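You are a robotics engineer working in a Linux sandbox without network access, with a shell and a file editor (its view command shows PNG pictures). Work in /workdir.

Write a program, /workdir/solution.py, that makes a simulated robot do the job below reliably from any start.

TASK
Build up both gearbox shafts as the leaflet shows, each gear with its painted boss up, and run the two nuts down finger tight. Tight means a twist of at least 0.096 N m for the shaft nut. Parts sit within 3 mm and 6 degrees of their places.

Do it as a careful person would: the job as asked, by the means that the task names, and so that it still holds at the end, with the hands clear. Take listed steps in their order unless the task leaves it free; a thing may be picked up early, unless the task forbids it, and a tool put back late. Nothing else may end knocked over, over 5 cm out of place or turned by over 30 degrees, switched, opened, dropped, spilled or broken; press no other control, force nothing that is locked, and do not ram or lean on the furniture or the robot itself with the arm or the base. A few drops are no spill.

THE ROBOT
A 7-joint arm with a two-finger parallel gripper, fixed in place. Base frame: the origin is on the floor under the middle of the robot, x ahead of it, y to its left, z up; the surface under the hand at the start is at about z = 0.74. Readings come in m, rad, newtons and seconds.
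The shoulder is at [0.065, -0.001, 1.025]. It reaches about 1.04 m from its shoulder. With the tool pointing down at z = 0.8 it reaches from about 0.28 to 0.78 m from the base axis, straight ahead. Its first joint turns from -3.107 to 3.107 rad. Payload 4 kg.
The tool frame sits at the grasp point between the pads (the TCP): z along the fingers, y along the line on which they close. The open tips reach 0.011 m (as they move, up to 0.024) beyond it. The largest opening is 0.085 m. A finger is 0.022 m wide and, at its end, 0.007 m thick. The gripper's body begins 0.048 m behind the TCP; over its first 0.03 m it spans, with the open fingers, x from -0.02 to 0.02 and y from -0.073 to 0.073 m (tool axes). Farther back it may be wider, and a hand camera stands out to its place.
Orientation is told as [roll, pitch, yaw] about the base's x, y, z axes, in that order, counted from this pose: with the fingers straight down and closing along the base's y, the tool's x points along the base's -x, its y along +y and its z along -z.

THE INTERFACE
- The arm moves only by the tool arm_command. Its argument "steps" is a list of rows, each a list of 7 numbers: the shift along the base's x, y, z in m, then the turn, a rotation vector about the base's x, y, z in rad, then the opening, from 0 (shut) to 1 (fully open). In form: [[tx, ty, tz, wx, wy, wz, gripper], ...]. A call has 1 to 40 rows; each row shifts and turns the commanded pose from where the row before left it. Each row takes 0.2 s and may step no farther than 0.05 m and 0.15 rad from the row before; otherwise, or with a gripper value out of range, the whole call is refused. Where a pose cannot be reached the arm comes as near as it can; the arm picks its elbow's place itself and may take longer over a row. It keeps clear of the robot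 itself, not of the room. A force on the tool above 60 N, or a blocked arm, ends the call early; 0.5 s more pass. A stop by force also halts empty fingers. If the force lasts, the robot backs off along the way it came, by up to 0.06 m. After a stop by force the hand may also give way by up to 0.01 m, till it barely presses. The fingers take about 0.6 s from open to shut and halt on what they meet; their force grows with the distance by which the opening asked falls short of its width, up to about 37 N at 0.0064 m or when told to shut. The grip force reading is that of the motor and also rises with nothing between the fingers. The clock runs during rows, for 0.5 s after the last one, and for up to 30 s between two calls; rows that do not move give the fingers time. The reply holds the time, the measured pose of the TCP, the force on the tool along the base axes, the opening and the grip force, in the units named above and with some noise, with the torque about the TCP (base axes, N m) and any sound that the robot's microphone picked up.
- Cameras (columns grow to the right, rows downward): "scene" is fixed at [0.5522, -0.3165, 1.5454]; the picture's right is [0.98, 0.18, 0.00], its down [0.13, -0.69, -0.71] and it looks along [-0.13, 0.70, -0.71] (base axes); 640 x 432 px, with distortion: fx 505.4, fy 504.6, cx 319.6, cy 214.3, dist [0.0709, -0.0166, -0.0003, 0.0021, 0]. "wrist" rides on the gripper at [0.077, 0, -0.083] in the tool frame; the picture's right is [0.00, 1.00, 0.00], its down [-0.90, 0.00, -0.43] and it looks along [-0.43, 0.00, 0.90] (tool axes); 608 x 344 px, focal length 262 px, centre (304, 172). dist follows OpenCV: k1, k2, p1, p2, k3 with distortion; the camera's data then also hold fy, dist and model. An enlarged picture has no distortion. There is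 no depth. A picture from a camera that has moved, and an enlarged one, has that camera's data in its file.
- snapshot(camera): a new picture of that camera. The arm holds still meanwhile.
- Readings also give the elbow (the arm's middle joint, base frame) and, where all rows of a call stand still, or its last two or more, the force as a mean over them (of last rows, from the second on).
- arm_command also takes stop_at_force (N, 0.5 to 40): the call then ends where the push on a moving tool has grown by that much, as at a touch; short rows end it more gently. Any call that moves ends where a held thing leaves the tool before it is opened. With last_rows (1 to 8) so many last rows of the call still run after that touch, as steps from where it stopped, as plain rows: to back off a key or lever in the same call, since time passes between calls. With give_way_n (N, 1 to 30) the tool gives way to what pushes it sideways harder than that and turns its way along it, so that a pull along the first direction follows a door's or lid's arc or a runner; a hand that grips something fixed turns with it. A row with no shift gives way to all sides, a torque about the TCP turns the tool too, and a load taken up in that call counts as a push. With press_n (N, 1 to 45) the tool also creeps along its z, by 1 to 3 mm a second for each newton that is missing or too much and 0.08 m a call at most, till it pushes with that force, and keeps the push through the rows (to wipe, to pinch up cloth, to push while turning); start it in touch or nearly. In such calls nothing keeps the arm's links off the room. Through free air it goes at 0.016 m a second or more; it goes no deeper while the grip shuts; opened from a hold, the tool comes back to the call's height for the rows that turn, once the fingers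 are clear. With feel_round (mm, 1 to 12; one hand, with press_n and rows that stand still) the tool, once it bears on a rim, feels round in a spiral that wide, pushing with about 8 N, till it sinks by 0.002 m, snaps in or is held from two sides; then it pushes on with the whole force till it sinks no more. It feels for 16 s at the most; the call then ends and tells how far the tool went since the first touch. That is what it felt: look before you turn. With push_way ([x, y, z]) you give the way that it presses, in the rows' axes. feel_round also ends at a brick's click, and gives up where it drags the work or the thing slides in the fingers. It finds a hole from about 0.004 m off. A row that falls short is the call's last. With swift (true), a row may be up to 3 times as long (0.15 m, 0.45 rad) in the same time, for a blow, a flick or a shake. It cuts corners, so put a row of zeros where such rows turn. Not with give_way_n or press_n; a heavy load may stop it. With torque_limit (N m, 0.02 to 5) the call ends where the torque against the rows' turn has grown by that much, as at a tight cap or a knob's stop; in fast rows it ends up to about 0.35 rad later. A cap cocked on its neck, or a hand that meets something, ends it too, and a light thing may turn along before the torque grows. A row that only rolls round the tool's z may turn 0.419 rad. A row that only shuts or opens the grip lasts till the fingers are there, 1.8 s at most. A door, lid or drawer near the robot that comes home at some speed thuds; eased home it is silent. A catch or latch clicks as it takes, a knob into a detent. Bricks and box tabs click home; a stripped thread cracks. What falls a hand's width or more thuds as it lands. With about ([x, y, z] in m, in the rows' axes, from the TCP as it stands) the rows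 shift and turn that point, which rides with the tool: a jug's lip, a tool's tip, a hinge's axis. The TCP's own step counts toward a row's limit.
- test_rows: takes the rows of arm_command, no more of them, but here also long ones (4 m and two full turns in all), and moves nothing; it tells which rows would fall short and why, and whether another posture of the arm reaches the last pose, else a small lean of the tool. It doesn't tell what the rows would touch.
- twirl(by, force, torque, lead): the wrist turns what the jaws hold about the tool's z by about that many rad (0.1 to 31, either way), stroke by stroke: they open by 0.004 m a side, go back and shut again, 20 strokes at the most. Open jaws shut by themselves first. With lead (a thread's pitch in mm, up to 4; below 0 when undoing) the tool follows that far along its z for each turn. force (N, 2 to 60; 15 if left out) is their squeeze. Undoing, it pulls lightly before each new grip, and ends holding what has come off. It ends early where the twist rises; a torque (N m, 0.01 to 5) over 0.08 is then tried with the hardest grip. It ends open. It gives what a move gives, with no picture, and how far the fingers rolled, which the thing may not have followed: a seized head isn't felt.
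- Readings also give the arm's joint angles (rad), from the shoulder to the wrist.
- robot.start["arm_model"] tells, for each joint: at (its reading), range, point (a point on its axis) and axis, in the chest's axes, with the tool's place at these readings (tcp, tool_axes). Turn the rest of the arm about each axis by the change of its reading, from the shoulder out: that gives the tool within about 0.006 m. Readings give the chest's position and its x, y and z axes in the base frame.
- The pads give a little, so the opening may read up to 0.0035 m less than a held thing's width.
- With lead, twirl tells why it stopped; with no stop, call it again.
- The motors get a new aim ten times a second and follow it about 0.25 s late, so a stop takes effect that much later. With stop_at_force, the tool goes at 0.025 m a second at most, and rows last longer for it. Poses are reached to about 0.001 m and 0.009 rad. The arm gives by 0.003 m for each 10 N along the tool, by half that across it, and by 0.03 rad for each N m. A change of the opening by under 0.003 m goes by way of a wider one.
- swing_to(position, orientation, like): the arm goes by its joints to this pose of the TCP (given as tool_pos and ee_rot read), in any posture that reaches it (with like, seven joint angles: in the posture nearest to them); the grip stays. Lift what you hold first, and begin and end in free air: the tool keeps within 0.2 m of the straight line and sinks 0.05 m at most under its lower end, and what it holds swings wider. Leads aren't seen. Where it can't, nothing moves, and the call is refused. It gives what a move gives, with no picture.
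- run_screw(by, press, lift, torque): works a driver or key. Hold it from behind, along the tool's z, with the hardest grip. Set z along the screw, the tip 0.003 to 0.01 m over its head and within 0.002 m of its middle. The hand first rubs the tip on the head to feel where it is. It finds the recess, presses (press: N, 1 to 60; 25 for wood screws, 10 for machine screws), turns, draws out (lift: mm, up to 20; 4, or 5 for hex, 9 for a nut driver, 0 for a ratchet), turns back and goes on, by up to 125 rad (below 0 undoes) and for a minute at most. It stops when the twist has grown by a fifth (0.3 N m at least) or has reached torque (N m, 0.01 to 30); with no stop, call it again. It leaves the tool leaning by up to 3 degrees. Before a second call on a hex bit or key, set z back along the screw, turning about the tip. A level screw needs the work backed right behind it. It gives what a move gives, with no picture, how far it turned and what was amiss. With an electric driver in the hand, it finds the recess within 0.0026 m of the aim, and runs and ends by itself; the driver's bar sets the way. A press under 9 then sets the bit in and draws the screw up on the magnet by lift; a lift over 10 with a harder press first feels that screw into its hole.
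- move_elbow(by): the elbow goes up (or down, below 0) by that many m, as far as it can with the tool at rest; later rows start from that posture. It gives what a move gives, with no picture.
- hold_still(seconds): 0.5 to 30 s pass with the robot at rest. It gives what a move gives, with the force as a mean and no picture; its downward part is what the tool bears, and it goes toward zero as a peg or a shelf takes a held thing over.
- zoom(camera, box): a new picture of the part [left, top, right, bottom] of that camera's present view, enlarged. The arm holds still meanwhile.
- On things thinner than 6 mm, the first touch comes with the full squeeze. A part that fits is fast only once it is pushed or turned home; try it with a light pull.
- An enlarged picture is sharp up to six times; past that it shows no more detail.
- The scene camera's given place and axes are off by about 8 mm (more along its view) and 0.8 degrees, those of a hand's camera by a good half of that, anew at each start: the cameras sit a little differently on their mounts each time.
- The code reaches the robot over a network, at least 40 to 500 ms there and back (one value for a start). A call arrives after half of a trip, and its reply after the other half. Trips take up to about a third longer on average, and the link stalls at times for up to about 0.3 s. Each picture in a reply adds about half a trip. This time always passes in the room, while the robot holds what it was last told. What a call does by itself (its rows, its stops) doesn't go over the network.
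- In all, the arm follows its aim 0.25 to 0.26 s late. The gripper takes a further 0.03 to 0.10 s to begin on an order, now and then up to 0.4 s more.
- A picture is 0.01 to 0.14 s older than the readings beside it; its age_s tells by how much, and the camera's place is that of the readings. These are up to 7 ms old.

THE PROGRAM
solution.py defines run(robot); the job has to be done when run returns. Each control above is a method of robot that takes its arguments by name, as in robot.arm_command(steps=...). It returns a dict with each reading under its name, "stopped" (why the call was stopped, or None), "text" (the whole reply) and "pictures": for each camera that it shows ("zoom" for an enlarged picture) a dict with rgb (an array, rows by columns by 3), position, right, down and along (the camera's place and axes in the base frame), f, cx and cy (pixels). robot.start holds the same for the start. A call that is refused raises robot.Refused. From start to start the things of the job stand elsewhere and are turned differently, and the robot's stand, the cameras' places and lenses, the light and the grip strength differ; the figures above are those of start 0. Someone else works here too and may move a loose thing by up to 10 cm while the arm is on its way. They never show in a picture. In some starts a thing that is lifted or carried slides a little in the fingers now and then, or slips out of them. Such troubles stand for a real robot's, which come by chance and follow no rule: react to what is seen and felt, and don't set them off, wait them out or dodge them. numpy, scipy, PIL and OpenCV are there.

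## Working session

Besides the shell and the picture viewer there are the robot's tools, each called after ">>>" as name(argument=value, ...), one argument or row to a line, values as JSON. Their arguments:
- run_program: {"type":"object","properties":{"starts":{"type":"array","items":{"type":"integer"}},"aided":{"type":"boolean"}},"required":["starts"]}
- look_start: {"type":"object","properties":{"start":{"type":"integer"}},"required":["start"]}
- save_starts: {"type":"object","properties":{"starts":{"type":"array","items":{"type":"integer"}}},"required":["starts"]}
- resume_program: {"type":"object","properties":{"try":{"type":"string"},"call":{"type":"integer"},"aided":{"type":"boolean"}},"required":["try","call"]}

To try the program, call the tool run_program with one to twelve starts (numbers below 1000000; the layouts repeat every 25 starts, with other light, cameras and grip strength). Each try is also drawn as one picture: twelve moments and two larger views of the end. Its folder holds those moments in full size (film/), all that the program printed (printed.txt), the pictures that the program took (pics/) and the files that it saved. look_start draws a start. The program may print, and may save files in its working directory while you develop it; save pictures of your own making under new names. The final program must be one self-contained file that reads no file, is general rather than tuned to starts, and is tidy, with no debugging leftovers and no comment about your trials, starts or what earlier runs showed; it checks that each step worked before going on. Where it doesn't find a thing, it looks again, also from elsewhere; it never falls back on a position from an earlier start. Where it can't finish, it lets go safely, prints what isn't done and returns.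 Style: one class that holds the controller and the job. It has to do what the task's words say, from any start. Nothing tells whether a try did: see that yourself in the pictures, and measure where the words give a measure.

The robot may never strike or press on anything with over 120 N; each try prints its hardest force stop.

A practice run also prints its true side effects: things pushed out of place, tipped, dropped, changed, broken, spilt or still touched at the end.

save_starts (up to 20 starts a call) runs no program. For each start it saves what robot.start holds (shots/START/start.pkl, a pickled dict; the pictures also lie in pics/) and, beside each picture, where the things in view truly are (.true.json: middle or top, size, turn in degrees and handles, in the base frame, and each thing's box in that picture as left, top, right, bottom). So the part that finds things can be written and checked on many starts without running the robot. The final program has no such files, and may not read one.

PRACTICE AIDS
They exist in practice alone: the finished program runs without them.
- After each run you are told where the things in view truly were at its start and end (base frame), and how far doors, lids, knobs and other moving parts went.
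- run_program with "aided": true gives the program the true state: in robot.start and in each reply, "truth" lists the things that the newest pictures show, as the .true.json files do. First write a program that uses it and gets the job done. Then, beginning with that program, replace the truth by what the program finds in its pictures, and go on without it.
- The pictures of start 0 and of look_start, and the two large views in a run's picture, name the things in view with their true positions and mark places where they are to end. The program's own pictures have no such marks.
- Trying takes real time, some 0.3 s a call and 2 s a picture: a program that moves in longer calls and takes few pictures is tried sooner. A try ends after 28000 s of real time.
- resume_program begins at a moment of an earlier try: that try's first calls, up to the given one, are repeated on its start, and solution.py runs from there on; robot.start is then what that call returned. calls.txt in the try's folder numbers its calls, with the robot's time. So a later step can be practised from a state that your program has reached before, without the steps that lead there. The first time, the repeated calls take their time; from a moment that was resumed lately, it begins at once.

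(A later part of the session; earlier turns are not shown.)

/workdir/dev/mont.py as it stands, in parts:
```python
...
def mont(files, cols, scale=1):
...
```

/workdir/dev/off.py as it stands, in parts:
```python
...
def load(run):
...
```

```bash
cd /workdir && ls -la . src dev runs && cat src/00_head.py src/10_geom.py src/20_motion.py
```

```text
.:
total 60
drwxr-xr-x  9 agent agent  4096 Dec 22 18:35 .
drwxr-xr-x 22 root  root   4096 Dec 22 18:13 ..
drwxr-xr-x  2 agent agent  4096 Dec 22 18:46 __pycache__
drwxr-xr-x  2 agent agent  4096 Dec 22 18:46 dev
drwxr-xr-x  2 agent agent  4096 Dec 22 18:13 pics
drwxr-xr-x 18 agent agent  4096 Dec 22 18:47 runs
drwxr-xr-x 14 agent agent  4096 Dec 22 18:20 shots
-rw-r--r--  1 agent agent 24063 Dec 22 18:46 solution.py
drwxr-xr-x  2 agent agent  4096 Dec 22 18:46 src
drwxr-xr-x  3 agent agent  4096 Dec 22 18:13 start0

dev:
total 4628
drwxr-xr-x 2 agent agent    4096 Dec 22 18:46 .
drwxr-xr-x 9 agent agent    4096 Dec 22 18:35 ..
-rw-r--r-- 1 agent agent    1865 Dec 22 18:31 ba0.py
-rw-r--r-- 1 agent agent    1536 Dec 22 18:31 ba1.py
-rw-r--r-- 1 agent agent    3245 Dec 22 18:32 ba2.py
-rw-r--r-- 1 agent agent    3752 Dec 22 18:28 base.py
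-rw-r--r-- 1 agent agent     581 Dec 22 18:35 dbg.py
-rw-r--r-- 1 agent agent    1222 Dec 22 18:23 e1.py
-rw-r--r-- 1 agent agent    1283 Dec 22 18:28 e2.py
-rw-r--r-- 1 agent agent     902 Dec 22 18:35 e3.py
-rw-r--r-- 1 agent agent    1025 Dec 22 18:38 e4.py
-rw-r--r-- 1 agent agent     726 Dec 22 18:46 e5.py
-rw-r--r-- 1 agent agent    1769 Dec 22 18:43 geo.py
-rw-r--r-- 1 agent agent    1446 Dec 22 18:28 lay.py
-rw-r--r-- 1 agent agent     692 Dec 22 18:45 leaf.py
-rw-r--r-- 1 agent agent 1331464 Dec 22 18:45 m.png
-rw-r--r-- 1 agent agent 3319790 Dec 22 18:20 m2.png
-rwxr-xr-x 1 agent agent     169 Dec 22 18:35 mk.sh
-rw-r--r-- 1 agent agent     624 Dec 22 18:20 mont.py
-rw-r--r-- 1 agent agent    1066 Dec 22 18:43 off.py
-rw-r--r-- 1 agent agent     476 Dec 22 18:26 showlog.py
-rw-r--r-- 1 agent agent    1513 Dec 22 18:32 vis0.py

runs:
total 72
drwxr-xr-x 18 agent agent 4096 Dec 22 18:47 .
drwxr-xr-x  9 agent agent 4096 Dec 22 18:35 ..
drwxr-xr-x  4 agent agent 4096 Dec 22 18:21 002_start2
drwxr-xr-x  4 agent agent 4096 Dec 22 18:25 003_start2
drwxr-xr-x  4 agent agent 4096 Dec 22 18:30 004_start2
drwxr-xr-x  4 agent agent 4096 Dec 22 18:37 005_start0
drwxr-xr-x  4 agent agent 4096 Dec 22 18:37 005_start1
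drwxr-xr-x  4 agent agent 4096 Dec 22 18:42 006_start1
drwxr-xr-x  4 agent agent 4096 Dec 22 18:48 007_start105
drwxr-xr-x  4 agent agent 4096 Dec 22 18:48 007_start111
drwxr-xr-x  4 agent agent 4096 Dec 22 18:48 007_start131
drwxr-xr-x  4 agent agent 4096 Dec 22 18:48 007_start27
drwxr-xr-x  4 agent agent 4096 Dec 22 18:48 007_start33
drwxr-xr-x  4 agent agent 4096 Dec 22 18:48 007_start53
drwxr-xr-x  4 agent agent 4096 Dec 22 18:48 007_start59
drwxr-xr-x  4 agent agent 4096 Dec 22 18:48 007_start7
drwxr-xr-x  4 agent agent 4096 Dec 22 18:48 007_start79
drwxr-xr-x  4 agent agent 4096 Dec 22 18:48 007_start85

src:
total 44
drwxr-xr-x 2 agent agent 4096 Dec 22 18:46 .
drwxr-xr-x 9 agent agent 4096 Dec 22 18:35 ..
-rw-r--r-- 1 agent agent 1721 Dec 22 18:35 00_head.py
-rw-r--r-- 1 agent agent 1388 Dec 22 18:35 10_geom.py
-rw-r--r-- 1 agent agent 4800 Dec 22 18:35 20_motion.py
-rw-r--r-- 1 agent agent 4964 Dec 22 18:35 30_camera.py
-rw-r--r-- 1 agent agent 9883 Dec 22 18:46 40_plate.py
"""Builds both gearbox shafts as the leaflet shows and runs the two nuts down finger tight."""

from types import SimpleNamespace as Record

import cv2
import numpy as np
from scipy.optimize import least_squares
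from scipy.spatial.transform import Rotation

UP = np.array([0.0, 0.0, 1.0])
FINGERS_DOWN = np.diag([-1.0, 1.0, -1.0])
FULL_GAP = 0.085
TABLE_GUESS = 0.74

# The base plate in its own frame: x from INPUT to OUTPUT, y away from the lettering, z up from the table.
PLATE_HALF = (0.130, 0.045)
PLATE_TOP = 0.012
COLLAR_TOP = 0.036
SHAFT_X = {"INPUT": -0.066, "OUTPUT": 0.066}
SHAFT_TOP = {"INPUT": 0.150, "OUTPUT": 0.162}
TIP_RADIUS = 0.005


class GearboxJob:
    """The controller of the arm, its vision and the assembly job."""

    def __init__(self, robot):
        self.robot = robot
        self.reading = robot.start
        self.gap = FULL_GAP
        self.table = TABLE_GUESS
        self.plate = None
        model, chest = robot.start["arm_model"], np.array(robot.start["chest position"])
        self.arm = Record(at=np.array(model["at"]), limits=np.array(model["range"]),
                          points=np.array(model["point"]) + chest, axes=self.unit(np.array(model["axis"])),
                          tcp=np.array(model["tcp"]) + chest, rot=np.array(model["tool_axes"]).T)
        picture = robot.start["pictures"]["wrist"]
        self.frame_size = picture["rgb"].shape[1::-1]
        self.lens = (picture["f"], picture["cx"], picture["cy"])
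        axes = np.column_stack([picture[key] for key in ("right", "down", "along")])
        self.mount = Record(pos=self.rot.T @ (picture["position"] - self.pos),
                            rot=Rotation.from_matrix(self.rot.T @ axes).as_matrix())

    # ------------------------------------------------------------------ geometry

    @staticmethod
    def unit(v):
        return v / np.linalg.norm(v, axis=-1, keepdims=True)

    @staticmethod
    def wrap(angle, period=2 * np.pi):
        return (angle + period / 2) % period - period / 2

    @staticmethod
    def turn(vector):
        return Rotation.from_rotvec(vector).as_matrix()

    @staticmethod
    def turn_vector(matrix):
        return Rotation.from_matrix(matrix).as_rotvec()

    @staticmethod
    def circle(radius, z, count=48, x=0.0, y=0.0):
        """An outline is an array of rows: a point and the tangent there."""
        a = np.arange(count) * 2 * np.pi / count
        return np.column_stack([x + radius * np.cos(a), y + radius * np.sin(a), np.full(count, z),
                                -np.sin(a), np.cos(a), np.zeros(count)])

    def polygon(self, corners, spacing):
        sides = []
        for a, b in zip(corners, np.roll(corners, -1, axis=0)):
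            count = max(2, round(np.linalg.norm(b - a) / spacing))
            share = (np.arange(count)[:, None] + 1) / (count + 1)
            sides.append(np.hstack([a + share * (b - a), np.tile(self.unit(b - a), (count, 1))]))
        return np.vstack(sides)

    @staticmethod
    def placed(outline, pos, rot):
        return np.hstack([outline[:, :3] @ rot.T + pos, outline[:, 3:] @ rot.T])

    # ------------------------------------------------------------------ the arm

    @property
    def pos(self):
        return np.array(self.reading["tool_pos"])

    @property
    def rot(self):
        return Rotation.from_euler("xyz", self.reading["ee_rot"]).as_matrix() @ FINGERS_DOWN

    def bearing_of(self, point):
        return np.arctan2(*(np.asarray(point)[:2] - self.arm.points[0, :2])[::-1])

    def hand(self, point, spin, lean=0.0):
        """Tool axes at a point: leaning away from the robot; at spin 0 the camera is on the far side."""
        return self.turn(UP * self.bearing_of(point)) @ self.turn([0, -lean, 0]) \
            @ self.turn(UP * (spin + np.pi)) @ FINGERS_DOWN

    def forward(self, joints):
        rot, shift, points, axes = np.eye(3), np.zeros(3), [], []
        for point, axis, step in zip(self.arm.points, self.arm.axes,
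                                     self.turn(self.arm.axes * (joints - self.arm.at)[:, None])):
            points.append(rot @ point + shift)
            axes.append(rot @ axis)
            shift, rot = shift + rot @ (point - step @ point), rot @ step
        return rot @ self.arm.tcp + shift, rot @ self.arm.rot, np.array(points), np.array(axes)

    def wrist_of(self, pos, rot):
        return pos - rot[:, 2] * np.linalg.norm(self.arm.tcp - self.arm.points[5])

    def spin_of(self, pos, rot):
        """About the angle of the last joint in the elbow-up posture."""
        bearing = self.bearing_of(self.wrist_of(pos, rot))
        side = np.array([-np.sin(bearing), np.cos(bearing), 0.0])
        return np.arctan2(rot[:, 0] @ side, -rot[:, 1] @ side)

    def posture(self, pos, rot):
        """Elbow-up joint angles for a pose of the tool."""
        joints = np.array([self.bearing_of(self.wrist_of(pos, rot)), 0.7, 0, 1.2, 0, 1.2, self.spin_of(pos, rot)])
        for _ in range(40):
            at, axes_at, points, axes = self.forward(joints)
            miss = np.r_[pos - at, 0.3 * self.turn_vector(rot @ axes_at.T)]
            if np.linalg.norm(miss) < 2e-4:
                break
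            jacobian = np.vstack([np.cross(axes, at - points).T, 0.3 * axes.T]) * [1, 1, 0, 1, 1, 1, 1]
            step = jacobian.T @ np.linalg.solve(jacobian @ jacobian.T + 1e-4 * np.eye(6), miss)
            joints += step * min(1.0, 0.4 / np.abs(step).max())
        return joints

    def in_reach(self, pos, rot):
        stretch = np.linalg.norm(self.wrist_of(pos, rot) - self.arm.points[0] - [0, 0, 0.128])
        return 0.28 < stretch < 0.715 and abs(self.spin_of(pos, rot)) < 2.85

    def command(self, rows, **options):
        """Sends rows of shift and turn with the present opening; returns why it stopped, if it did."""
        opening = float(np.clip(self.gap / FULL_GAP, 0, 1))
        for first in range(0, len(rows), 40):
            steps = [[*map(float, row), opening] for row in rows[first:first + 40]]
            self.reading = self.robot.arm_command(steps=steps, **options)
            if self.reading["stopped"]:
                break
        return self.reading["stopped"]

    def swing(self, pos, rot):
        self.reading = self.robot.swing_to(
            position=[float(v) for v in pos], like=[float(v) for v in self.posture(pos, rot)],
            orientation=[float(v) for v in Rotation.from_matrix(rot @ FINGERS_DOWN).as_euler("xyz")])

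    def between(self, start, end, shares):
        """Poses on the way from one pose to another; the hand spins the way its last joint allows."""
        (pos0, rot0), (pos1, rot1) = start, end
        spin0, spin1 = self.spin_of(pos0, rot0), self.spin_of(pos1, rot1)
        base0, base1 = rot0 @ self.turn(UP * spin0), rot1 @ self.turn(UP * spin1)
        change = self.turn_vector(base1 @ base0.T)
        return [(pos0 + s * (pos1 - pos0),
                 self.turn(s * change) @ base0 @ self.turn(-UP * (spin0 + s * (spin1 - spin0)))) for s in shares]

    def move(self, pos, rot=None, stride=0.035, **options):
        """A straight move that starts and ends softly."""
        start, end = (self.pos, self.rot), (np.asarray(pos), self.rot if rot is None else rot)
        probe = self.between(start, end, (0.0, 0.01))
        angle = 100 * np.linalg.norm(self.turn_vector(probe[1][1] @ probe[0][1].T))
        count = int(np.ceil(max(np.linalg.norm(end[0] - start[0]) / stride, angle / 0.12, 1)))
        weights = np.r_[0.3, 0.7, np.ones(count - 1), 0.7, 0.3] if count > 1 else np.ones(1)
        poses = self.between(start, end, np.r_[0, np.cumsum(weights) / weights.sum()])
        rows = [np.r_[b[0] - a[0], self.turn_vector(b[1] @ a[1].T)] for a, b in zip(poses, poses[1:])]
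        return self.command(rows + [np.zeros(6)], **options)

    def set_gap(self, gap):
        self.gap = gap
        return self.command([np.zeros(6)] * 3)
```

```bash
cd /workdir && cat src/30_camera.py src/40_plate.py; cat dev/mk.sh dev/dbg.py dev/off.py dev/e5.py dev/showlog.py
```

```text
    # ------------------------------------------------------------------ pictures

    def camera_at(self, pos, rot, mount=None):
        mount = mount or self.mount
        return pos + rot @ mount.pos, rot @ mount.rot

    def look(self, point=None, radius=None):
        """A picture of the hand's camera, enlarged round a point if one is given."""
        tool = (self.pos, self.rot)
        eye, axes = self.camera_at(*tool)
        if point is None:
            picture = self.robot.snapshot(camera="wrist")["pictures"]["wrist"]
        else:
            (width, height), (f, cx, cy) = self.frame_size, self.lens
            x, y, depth = axes.T @ (point - eye)
            rows = int(np.clip(2 * f * radius / depth, height / 6 + 1, height))
            columns = round(rows * width / height)
            left = int(np.clip(cx + f * x / depth - columns / 2, 0, width - columns))
            top = int(np.clip(cy + f * y / depth - rows / 2, 0, height - rows))
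            box = [left, top, left + columns, top + rows]
            picture = self.robot.zoom(camera="wrist", box=box)["pictures"]["zoom"]
        return self.view_of(picture, eye, axes, tool, self.reading["finger_gap"])

    @staticmethod
    def view_of(picture, eye, axes, tool=None, gap=None):
        return Record(rgb=picture["rgb"], smooth=cv2.GaussianBlur(picture["rgb"].astype(np.float32), (0, 0), 0.8),
                      f=picture["f"], centre=np.array([picture["cx"], picture["cy"]]) - 0.5,
                      eye=eye, axes=axes, tool=tool, gap=gap)

    @staticmethod
    def project(view, points):
        local = (points - view.eye) @ view.axes
        return view.centre + view.f * local[..., :2] / np.maximum(local[..., 2:], 1e-3)

    @staticmethod
    def sample(image, pixels):
        flat = np.ascontiguousarray(pixels, np.float32).reshape(-1, pixels.shape[-2], 2)
        values = cv2.remap(image, flat, None, cv2.INTER_LINEAR, borderMode=cv2.BORDER_REPLICATE)
        return values.reshape(pixels.shape[:-1] + image.shape[2:])

    @staticmethod
    def inside(view, pixels, border=2):
        return np.all((pixels > border) & (pixels < np.array(view.rgb.shape[1::-1]) - 1 - border), axis=-1)

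    @staticmethod
    def level_grid(middle, half, cell, z):
        """Points of a level square at height z; columns run along x and rows along y."""
        steps = np.arange(-round(half / cell), round(half / cell) + 1) * cell
        x, y = np.meshgrid(middle[0] + steps, middle[1] + steps)
        return np.dstack([x, y, np.full_like(x, z)])

    def normals(self, view, outline):
        pixels = self.project(view, outline[:, :3])
        along = self.unit(self.project(view, outline[:, :3] + 1e-4 * outline[:, 3:]) - pixels)
        return pixels, along, along[:, ::-1] * [1, -1]

    def edges(self, view, outline, window):
        """The edge next to each point of an outline, within window metres: pixel, normal, found."""
        pixels, along, normal = self.normals(view, outline)
        reach = max(2.0, window * view.f / np.median((outline[:, :3] - view.eye) @ view.axes[:, 2]))
        steps = np.arange(-reach - 1, reach + 1.01, 0.5)
        line = pixels[:, None] + steps[:, None] * normal[:, None]
        profile = sum(self.sample(view.smooth, line + side * along[:, None]) for side in (-1.5, 0, 1.5)) / 3
        slope, steps = np.linalg.norm(profile[:, 2:] - profile[:, :-2], axis=2), steps[2:-2]
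        before, here, after = slope[:, :-2], slope[:, 1:-1], slope[:, 2:]
        merit = np.sqrt(here) * (here >= after) * (here > before) * np.exp(-(steps / reach) ** 2)
        best = (np.arange(len(outline)), merit.argmax(axis=1))
        curve = np.minimum(before[best] - 2 * here[best] + after[best], -1e-6)
        offset = steps[best[1]] + 0.25 * (before[best] - after[best]) / curve
        found = (merit[best] > 0) & (here[best] > 2.5) & self.inside(view, pixels, reach + 2)
        return pixels + offset[:, None] * normal, normal, found

    @staticmethod
    def edge_field(image, blur, floor=3.0):
        """Direction of the edges at twice their angle, of length near one wherever an edge is clear."""
        image = cv2.GaussianBlur(image, (0, 0), 0.7)
        dx, dy = cv2.Sobel(image, cv2.CV_32F, 1, 0) / 8, cv2.Sobel(image, cv2.CV_32F, 0, 1) / 8
        parts = np.dstack([(dx * dx - dy * dy).sum(2), (2 * dx * dy).sum(2), (dx * dx + dy * dy).sum(2)])
        return cv2.GaussianBlur(parts[..., :2] / (parts[..., 2:] + floor ** 2), (0, 0), blur)

    def agreement(self, view, field, outline, shifts):
        """How well an outline lies along the picture's edges, for each shift of it in space."""
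        normal = self.normals(view, outline)[2]
        doubled = np.column_stack([normal[:, 0] ** 2 - normal[:, 1] ** 2, 2 * normal[:, 0] * normal[:, 1]])
        pixels = self.project(view, outline[None, :, :3] + shifts[:, None])
        return ((self.sample(field, pixels) * doubled).sum(2) * self.inside(view, pixels)).mean(1)

    # ------------------------------------------------------------------ the plate and the camera's mount

    def on_plate(self, x, y, z):
        return self.plate.pos + self.plate.rot @ [x, y, z]

    def on_shaft(self, shaft, z):
        return self.on_plate(SHAFT_X[shaft], 0, z)

    def spot_plate(self, view, middle, half, cell):
        """The blue rectangle of the plate's size in a picture: its score, middle and direction."""
        grid = self.level_grid(middle, half, cell, self.table + PLATE_TOP)
        pixels = self.project(view, grid)
        red, green, blue = np.moveaxis(self.sample(view.smooth, pixels), 2, 0) + 5
        seen = self.inside(view, pixels)
        blueness = ((blue > 1.35 * red) & (green > 1.1 * red) & seen).astype(np.float32)
        bare = ((red > 1.12 * blue) & seen).astype(np.float32)
        kernel = self.level_grid((0, 0), 0.16, cell, 0)
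        best = (0.0, None, None)
        for angles in (np.arange(0, 180, 4.0), np.arange(-3, 3.1, 0.5)):
            for yaw in np.radians(angles) + (best[2] or 0.0):
                out = (np.abs(kernel @ self.turn(UP * yaw))[..., :2] - PLATE_HALF).max(2)
                body, rim = (out < 0).astype(np.float32), ((out > 0) & (out < 0.02)).astype(np.float32)
                score = (cv2.filter2D(blueness, -1, body / body.sum() - rim / rim.sum())
                         + cv2.filter2D(bare, -1, rim / rim.sum() - body / body.sum())) / 2
                peak = np.unravel_index(score.argmax(), score.shape)
                if score[peak] > best[0]:
                    best = (score[peak], grid[peak] - UP * PLATE_TOP, yaw)
        return best

    def find_plate(self):
        """Looks down on the table in one direction after another until the plate shows."""
        self.move(self.pos + UP * max(0.0, self.table + 0.41 - self.pos[2]))
        for bearing in (0.5, 0.0, 1.0, -0.5, 1.5, -1.0, -1.5):
            direction = np.array([np.cos(bearing), np.sin(bearing), 0])
            pos = self.arm.points[0] * [1, 1, 0] + 0.5 * direction + UP * (self.table + 0.41)
            self.swing(pos, self.hand(pos, 0.0, 0.3))
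            view = self.look()
            score, middle, yaw = self.spot_plate(view, pos, 0.45, 0.004)
            if score > 0.5:
                if np.cross(middle - self.arm.points[0], [np.cos(yaw), np.sin(yaw), 0])[2] > 0:
                    yaw += np.pi
                self.plate = Record(pos=middle, rot=self.turn(UP * yaw))
                return
        raise RuntimeError("the plate with the shafts was not found")

    def plate_outline(self):
        corners = np.array([[x * PLATE_HALF[0], y * PLATE_HALF[1], PLATE_TOP]
                            for x, y in ((-1, -1), (1, -1), (1, 1), (-1, 1))])
        collars = [self.circle(0.0154, COLLAR_TOP, 32, x) for x in SHAFT_X.values()]
        washers = [self.circle(0.0088, PLATE_TOP + 0.002, 16, x, y) for x in (-0.115, 0.115) for y in (-0.028, 0.028)]
        return corners, np.vstack([self.polygon(corners, 0.006), *collars, *washers])

    def past_shafts(self, view, points):
        """Which points the camera sees without a shaft or its boss in the way."""
        clear = np.ones(points.shape[:-1], bool)
        sight = view.eye - points
        for shaft in SHAFT_X:
            offset = (self.on_shaft(shaft, 0) - points)[..., :2]
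            nearest = (offset * sight[..., :2]).sum(-1) / np.maximum((sight[..., :2] ** 2).sum(-1), 1e-9)
            for radius, top in ((0.024, COLLAR_TOP - 0.005), (0.012, SHAFT_TOP[shaft])):
                last = (self.table + top - points[..., 2]) / sight[..., 2]
                share = np.clip(nearest, 0, np.maximum(last, 0))
                clear &= (last < 0.01) | (np.linalg.norm(offset - share[..., None] * sight[..., :2], axis=-1) > radius)
        return clear

    def adjust(self, sightings):
        """Fits the camera's mount and the plate's pose to (view, plate points, pixels, normals, sigma)."""
        start_mount, start_plate = self.mount, self.plate

        def unpack(x):
            return (Record(pos=start_mount.pos + x[:3], rot=self.turn(x[3:6]) @ start_mount.rot),
                    Record(pos=start_plate.pos + x[6:9], rot=self.turn(UP * x[9]) @ start_plate.rot))

        def misses(x):
            mount, plate = unpack(x)
            rows = [x[:3] / 0.005, x[3:6] / 0.01, np.full(100, (plate.pos[2] - TABLE_GUESS) / 0.0005)]
            for view, points, pixels, normal, sigma in sightings:
                view.eye, view.axes = self.camera_at(*view.tool, mount)
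                rows.append(((self.project(view, points @ plate.rot.T + plate.pos) - pixels) * normal).sum(1) / sigma)
            return np.concatenate(rows)

        fit = least_squares(misses, np.zeros(10), loss="soft_l1", x_scale=1e-3)
        miss = np.median(np.abs(misses(fit.x)[106:]))
        self.mount, self.plate = unpack(fit.x)
        self.table = self.plate.pos[2]
        return miss

    def aim_camera(self, point, rot, distance, off_axis=0.42):
        """The tool's place from which the camera sees a point that far off, above the fingertips."""
        return point - rot @ (self.mount.pos + distance * np.array([-np.sin(off_axis), 0, np.cos(off_axis)]))

    def spot_tip(self, view, shaft):
        """Where the flat end of a shaft shows in a picture, at its known height; None if it does not."""
        tip = self.on_shaft(shaft, SHAFT_TOP[shaft])
        rim = self.circle(TIP_RADIUS, 0, 40)
        shifts = self.level_grid((0, 0), 0.0024, 0.00012, 0).reshape(-1, 3)
        scale = view.f / np.linalg.norm(tip - view.eye)
        score = self.agreement(view, self.edge_field(view.smooth, 0.00008 * scale, 1.5),
                               self.placed(rim, tip, np.eye(3)), shifts)
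        if score.max() < 0.3:
            return None
        tip = tip + shifts[score.argmax()]
        for window in (0.0004, 0.0002):
            outline = self.placed(rim, tip, np.eye(3))
            pixels, normal, found = self.edges(view, outline, window)
            fit = least_squares(lambda x: ((self.project(view, outline[:, :3] + [*x, 0]) - pixels) * normal).sum(1)
                                * found, np.zeros(2), loss="cauchy", x_scale=1e-4)
            tip = tip + [*fit.x, 0]

        return tip

    def spline_phase(self, view, centre, radii):
        """The direction of one of the six dark lobes round a point, and how clear they are."""
        angles = np.arange(180) * np.pi / 90
        ring = np.column_stack([np.cos(angles), np.sin(angles), 0 * angles])
        pixels = self.project(view, centre + np.asarray(radii)[:, None, None] * ring)
        shade = self.sample(view.smooth, pixels).mean(axis=(0, 2))
        lobes = (shade.mean() - shade) @ np.exp(6j * angles) / len(angles)
        return np.angle(lobes) / 6, abs(lobes) / shade.std()

    def calibrate(self):
        """Looks at the plate from all round, and so learns where it is and how the camera sits."""
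        corners, outline = self.plate_outline()
        wide, rough, tips = [], [], []
        for x, spin, lean in ((0.05, 0.0, 0.45), (0, 1.3, 0.1), (-0.06, 2.6, 0.0),
                              (0.06, -2.6, 0.4), (0, -1.3, 0.1), (-0.05, 0.0, 0.0)):
            middle = self.on_plate(0, 0, 0.02)
            rot = self.hand(middle, spin, lean)
            self.move(self.aim_camera(self.on_plate(x, 0, 0.02), rot, 0.36, 0.3), rot)
            view = self.look(middle, 0.14)
            score, at, yaw = self.spot_plate(view, middle, 0.2, 0.0025)
            if score > 0.4:
                yaw = self.wrap(yaw - self.turn_vector(self.plate.rot)[2], np.pi)
                pixels = self.project(view, corners @ (self.turn(UP * yaw) @ self.plate.rot).T + at)
                rough += [(view, corners, pixels, np.array(normal), 0.5) for normal in ((1, 0), (0, 1))]
                wide.append(view)
        if len(wide) < 4:
            raise RuntimeError("the plate could not be seen from enough sides")

        def refine(window):
            sightings = list(tips)
            for view in wide:
                world = self.placed(outline, self.plate.pos, self.plate.rot)
                pixels, normal, found = self.edges(view, world, window)
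                found &= self.past_shafts(view, world[:, :3])
                sightings.append((view, outline[found, :3], pixels[found], normal[found], 0.8))
            miss = self.adjust(sightings)

            return miss

        self.adjust(rough)
        for window in (0.004, 0.0025, 0.0015):
            refine(window)
        for spin in (0.0, 2.1, -2.1):
            for shaft in SHAFT_X:
                tip = self.on_shaft(shaft, SHAFT_TOP[shaft])
                rot = self.hand(tip, spin)
                self.move(self.aim_camera(tip, rot, 0.14, 0.25), rot)
                view = self.look(tip, 0.015)
                seen = self.spot_tip(view, shaft)
                if seen is not None:
                    point = np.tile([SHAFT_X[shaft], 0, SHAFT_TOP[shaft]], (30, 1))
                    tips.append((view, point, self.project(view, seen), np.tile(np.eye(2), (15, 1)), 2.5))
        if len(tips) < 4:
            raise RuntimeError("the shafts' ends are not where the plate has them")
        for window in (0.0015, 0.001):
            miss = refine(window)
        print(miss, self.mount.pos.round(4), self.plate.pos.round(4), self.turn_vector(self.plate.rot)[2].round(4), len(tips))
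        for shaft in SHAFT_X:
            top = self.on_shaft(shaft, SHAFT_TOP[shaft] - 0.035)
            rot = self.hand(top, 0.0)
            self.move(self.aim_camera(top, rot, 0.26, 0.0), rot)
            view = self.look(top, 0.02)
            tip = self.spot_tip(view, shaft)
            phase, clear = self.spline_phase(view, tip - UP * 0.035, (0.0088, 0.0092, 0.0096))
            print(shaft, np.degrees(self.wrap(phase - self.turn_vector(self.plate.rot)[2], np.pi / 3)), clear)

#!/bin/bash
cd /workdir
if [ -n "$1" ]; then cat src/[0-8]*.py dev/dbg.py dev/$1.py > solution.py; else cat src/*.py > solution.py; fi
python3 -m py_compile solution.py
import pickle
class Dev(GearboxJob):
    log=[]
    tag=''
    def look(self,point=None,radius=None):
        v=super().look(point,radius)
        self.log.append(dict(tag=self.tag,pic=dict(rgb=v.rgb,f=v.f,cx=v.centre[0]+.5,cy=v.centre[1]+.5),tool=v.tool,gap=v.gap,point=point,truth=self.reading.get('truth')))
        return v
    def save(self):
        st={k:v for k,v in self.robot.start.items()}
        pickle.dump(dict(start=st,mount=vars(self.mount),plate=vars(self.plate) if self.plate else None),open('state.pkl','wb'))
        pickle.dump(self.log,open('log.pkl','wb'))
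import sys,pickle,glob,types,cv2,numpy as np
src=''.join(open(f).read() for f in sorted(glob.glob('/workdir/src/[0-8]*.py')))
exec(compile(src,'/tmp/sol_src.py','exec')); open('/tmp/sol_src.py','w').write(src)
sys.path.insert(0,'/workdir/dev')
from mont import mont
def load(run):
    run=glob.glob(f'/workdir/runs/{run}*')[0]
    S=pickle.load(open(run+'/state.pkl','rb')); L=pickle.load(open(run+'/log.pkl','rb'))
    j=GearboxJob(types.SimpleNamespace(start=S['start']))
    j.mount=Record(**S['mount'])
    if S['plate']: j.plate=Record(**S['plate']); j.table=j.plate.pos[2]
    for k,v in S.get('extra',{}).items(): setattr(j,k,v)
    V=[]
    for l in L:
        v=j.view_of(l['pic'],*j.camera_at(*l['tool']),l['tool'],l['gap']); v.tag=l['tag']; v.point=l['point']; v.truth=l['truth']; V.append(v)
    return j,V,S
def draw(j,v,pts,im=None,col=(0,0,255),r=1):
    if im is None: im=v.rgb[...,::-1].copy()
    for u in j.project(v,pts[:,:3]):
        if abs(u).max()<5000: cv2.circle(im,(int(u[0]*16),int(u[1]*16)),int(r*16),col,-1,cv2.LINE_AA,4)
    return im
def run(robot):
    j=Dev(robot)
    try:
        j.tag='find'; j.find_plate()
        j.tag='cal'; j.calibrate()
        j.tag='leaf'
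        P=j.on_plate(-0.1,0.3,0.1); rot=j.hand(P,0,1.05); p=j.aim_camera(P,rot,0.6,0.3); j.move(p,rot); j.look(); j.look(j.on_plate(-0.2,0.3,0.13),0.17)
        print('leaf view',p,j.pos,j.reading['joint angles'])
        j.tag='scan'
        for x,y in ((-0.33,0.1),(-0.33,-0.11),(0,-0.14),(0,0.12),(0.33,0.14),(0.33,-0.1)):
            P=j.on_plate(x,y,0.01)
            for lean in np.arange(0,1,0.05):
                rot=j.hand(P,0,lean); p=j.aim_camera(P,rot,0.40,0.3)
                if j.in_reach(p,rot): break
            j.move(p,rot); j.look(P,0.16)
    finally:
        j.save()
import sys,pickle,cv2,numpy as np
sys.path.insert(0,'/workdir/dev')
from mont import mont
L=pickle.load(open(sys.argv[1]+'/log.pkl','rb'))
idx=eval(sys.argv[2]); cols=int(sys.argv[3]); sc=float(sys.argv[4]) if len(sys.argv)>4 else 1
ims=[]
for i in idx:
    im=cv2.cvtColor(L[i]['pic']['rgb'],cv2.COLOR_RGB2BGR)
    cv2.putText(im,f"{i} {L[i]['tag']} f={L[i]['pic']['f']:.0f}",(4,14),0,0.5,(0,255,255),1)
    ims.append(im)
cv2.imwrite('/workdir/dev/m.png',mont(ims,cols,sc))
```

```bash
cd /workdir && cat dev/mont.py; cat > dev/t1.py <<'E'
from off import *
import glob,os
ims=[]
for r in sorted(glob.glob('/workdir/runs/007_*')):
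    j,V,S=load(os.path.basename(r)+'')
    L=[v for v in V if v.tag=='leaf']
    im=L[1].rgb[...,::-1].copy(); cv2.putText(im,os.path.basename(r),(4,14),0,0.5,(0,0,255),1)
    ims.append(im)
cv2.imwrite('m.png',mont(ims,3,1))
E
cd dev && sed -i "s|run=glob.glob(f'/workdir/runs/{run}\*')\[0\]|run=sorted(glob.glob(f'/workdir/runs/{run}*'),key=len)[0]|" off.py && python3 t1.py
```

```text
import sys, cv2, numpy as np
def mont(files, cols, scale=1):
    ims=[cv2.imread(f) if isinstance(f,str) else f for f in files]
    h=max(i.shape[0] for i in ims); w=max(i.shape[1] for i in ims)
    rows=(len(ims)+cols-1)//cols
    out=np.zeros((rows*h,cols*w,3),np.uint8)
    for k,i in enumerate(ims):
        out[k//cols*h:k//cols*h+i.shape[0],k%cols*w:k%cols*w+i.shape[1]]=i
    if scale!=1: out=cv2.resize(out,None,fx=scale,fy=scale,interpolation=cv2.INTER_AREA if scale<1 else cv2.INTER_CUBIC)
    return out
if __name__=='__main__':
    cv2.imwrite(sys.argv[1],mont(sys.argv[4:],int(sys.argv[2]),float(sys.argv[3])))
```

View /workdir/dev/m.png

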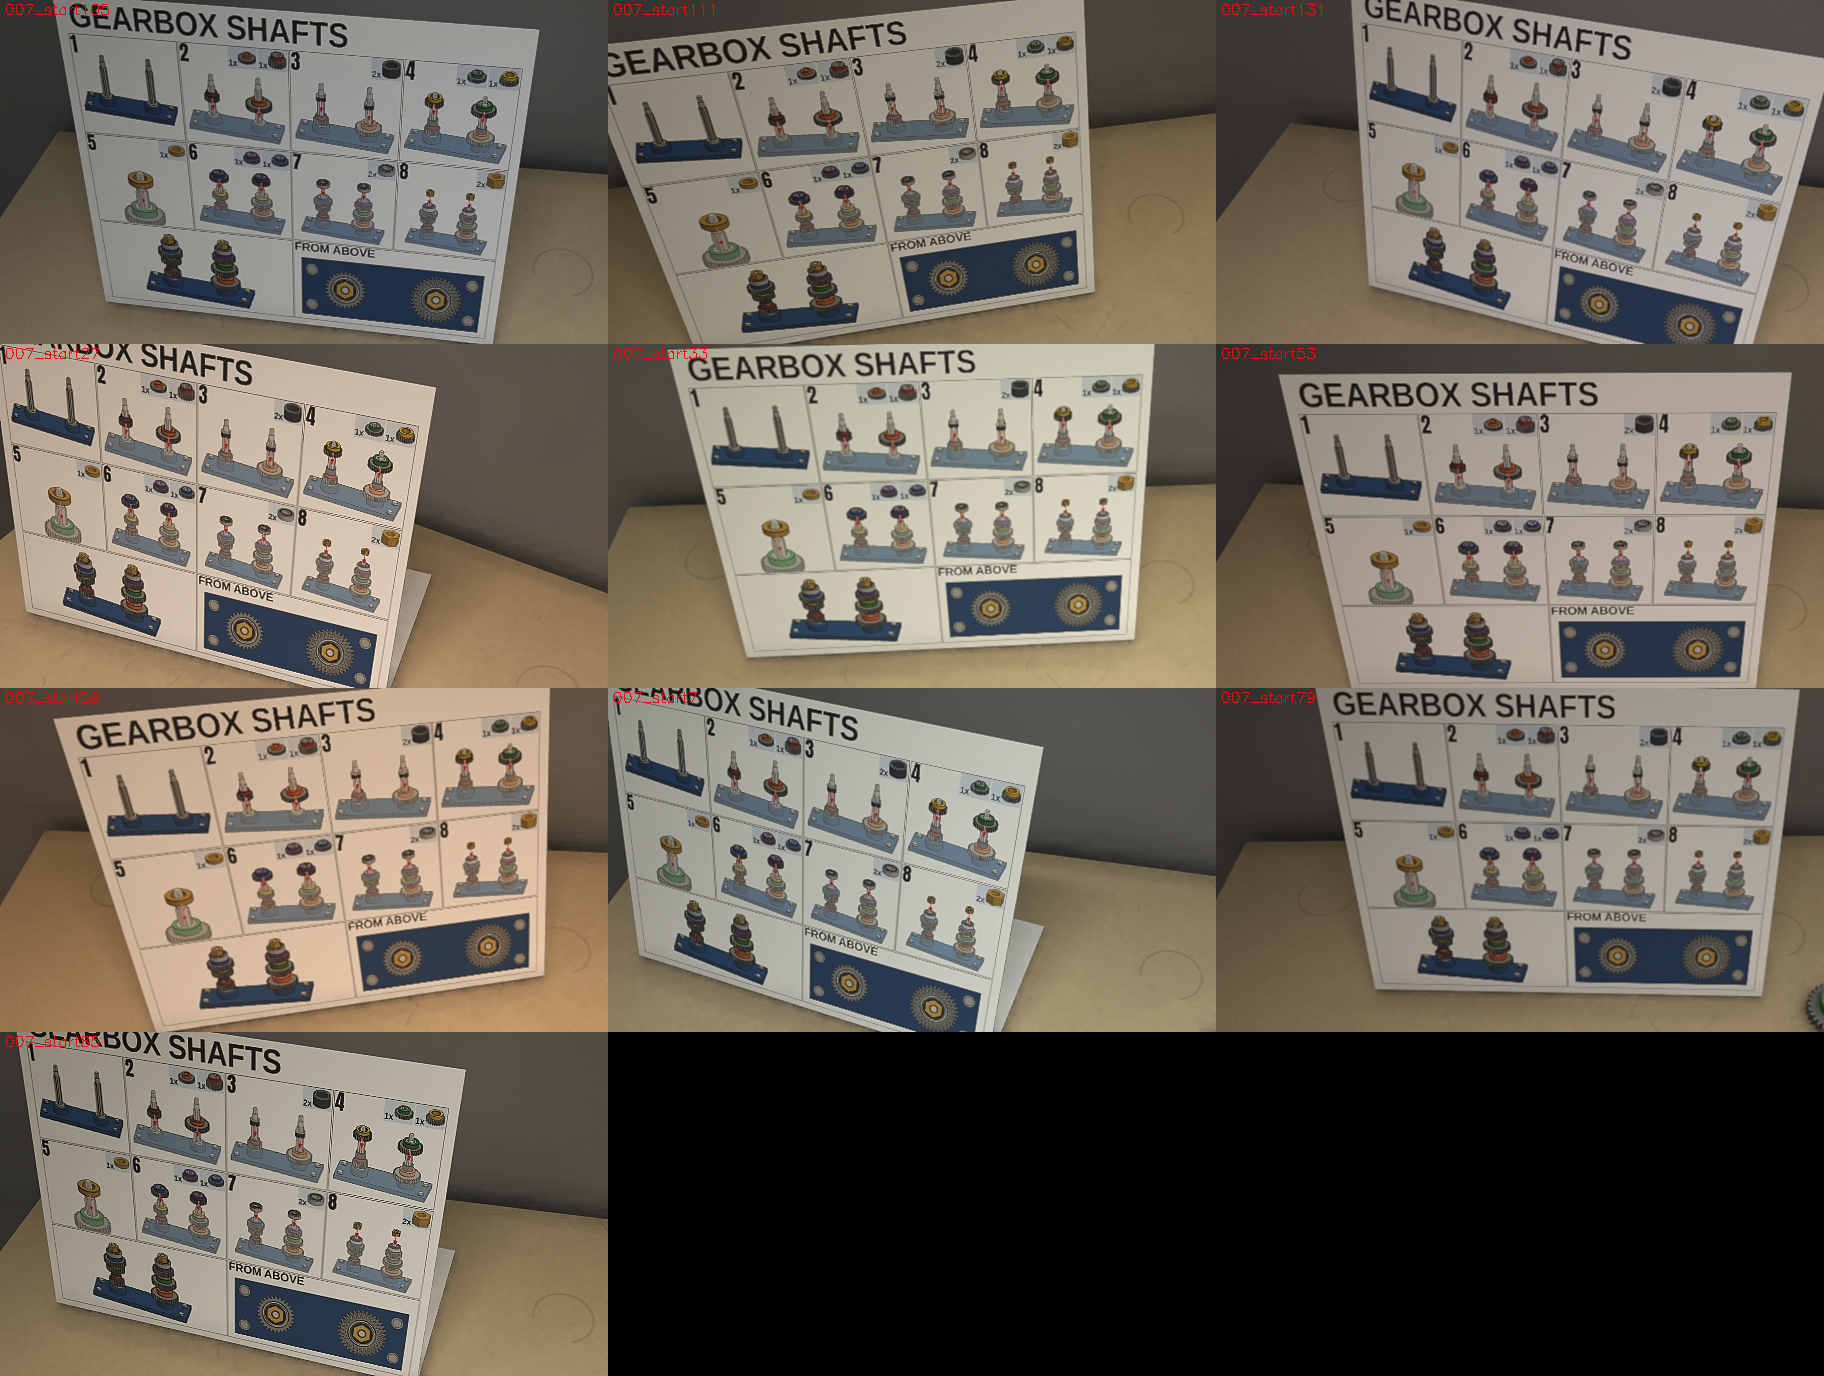

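```bash
cd /workdir/dev && cat > t1.py <<'E'
from off import *
import glob,os
ims=[]
for r in ['007_start27','007_start105']:
    j,V,S=load(r)
    for v in [v for v in V if v.tag=='scan']:
        im=v.rgb[...,::-1].copy(); cv2.putText(im,f"{r} f={v.f:.0f}",(4,14),0,0.5,(0,0,255),1)
        ims.append(im)
    print(S['start']['truth'][:2] if 'truth' in S['start'] else None, len(S['start'].get('truth',[])))
cv2.imwrite('m.png',mont(ims,3,1))
E
python3 t1.py
```

```text
[{'name': 'red marked gear', 'centre': [0.387, 0.241, 0.752], 'size': [0.041, 0.041, 0.024], 'yaw': 132.0, 'tilt': 0, 'foot_top_z': [0.74, 0.764]}, {'name': 'black spacer sleeve', 'centre': [0.406, 0.413, 0.748], 'size': [0.028, 0.028, 0.016], 'yaw': 169.0, 'tilt': 0, 'foot_top_z': [0.74, 0.756]}] 13
[{'name': 'red marked gear', 'centre': [0.156, 0.45, 0.752], 'size': [0.041, 0.041, 0.024], 'yaw': -155.0, 'tilt': 0, 'foot_top_z': [0.74, 0.764]}, {'name': 'black spacer sleeve', 'centre': [0.238, 0.583, 0.748], 'size': [0.028, 0.028, 0.016], 'yaw': -112.0, 'tilt': 0, 'foot_top_z': [0.74, 0.756]}] 13
```

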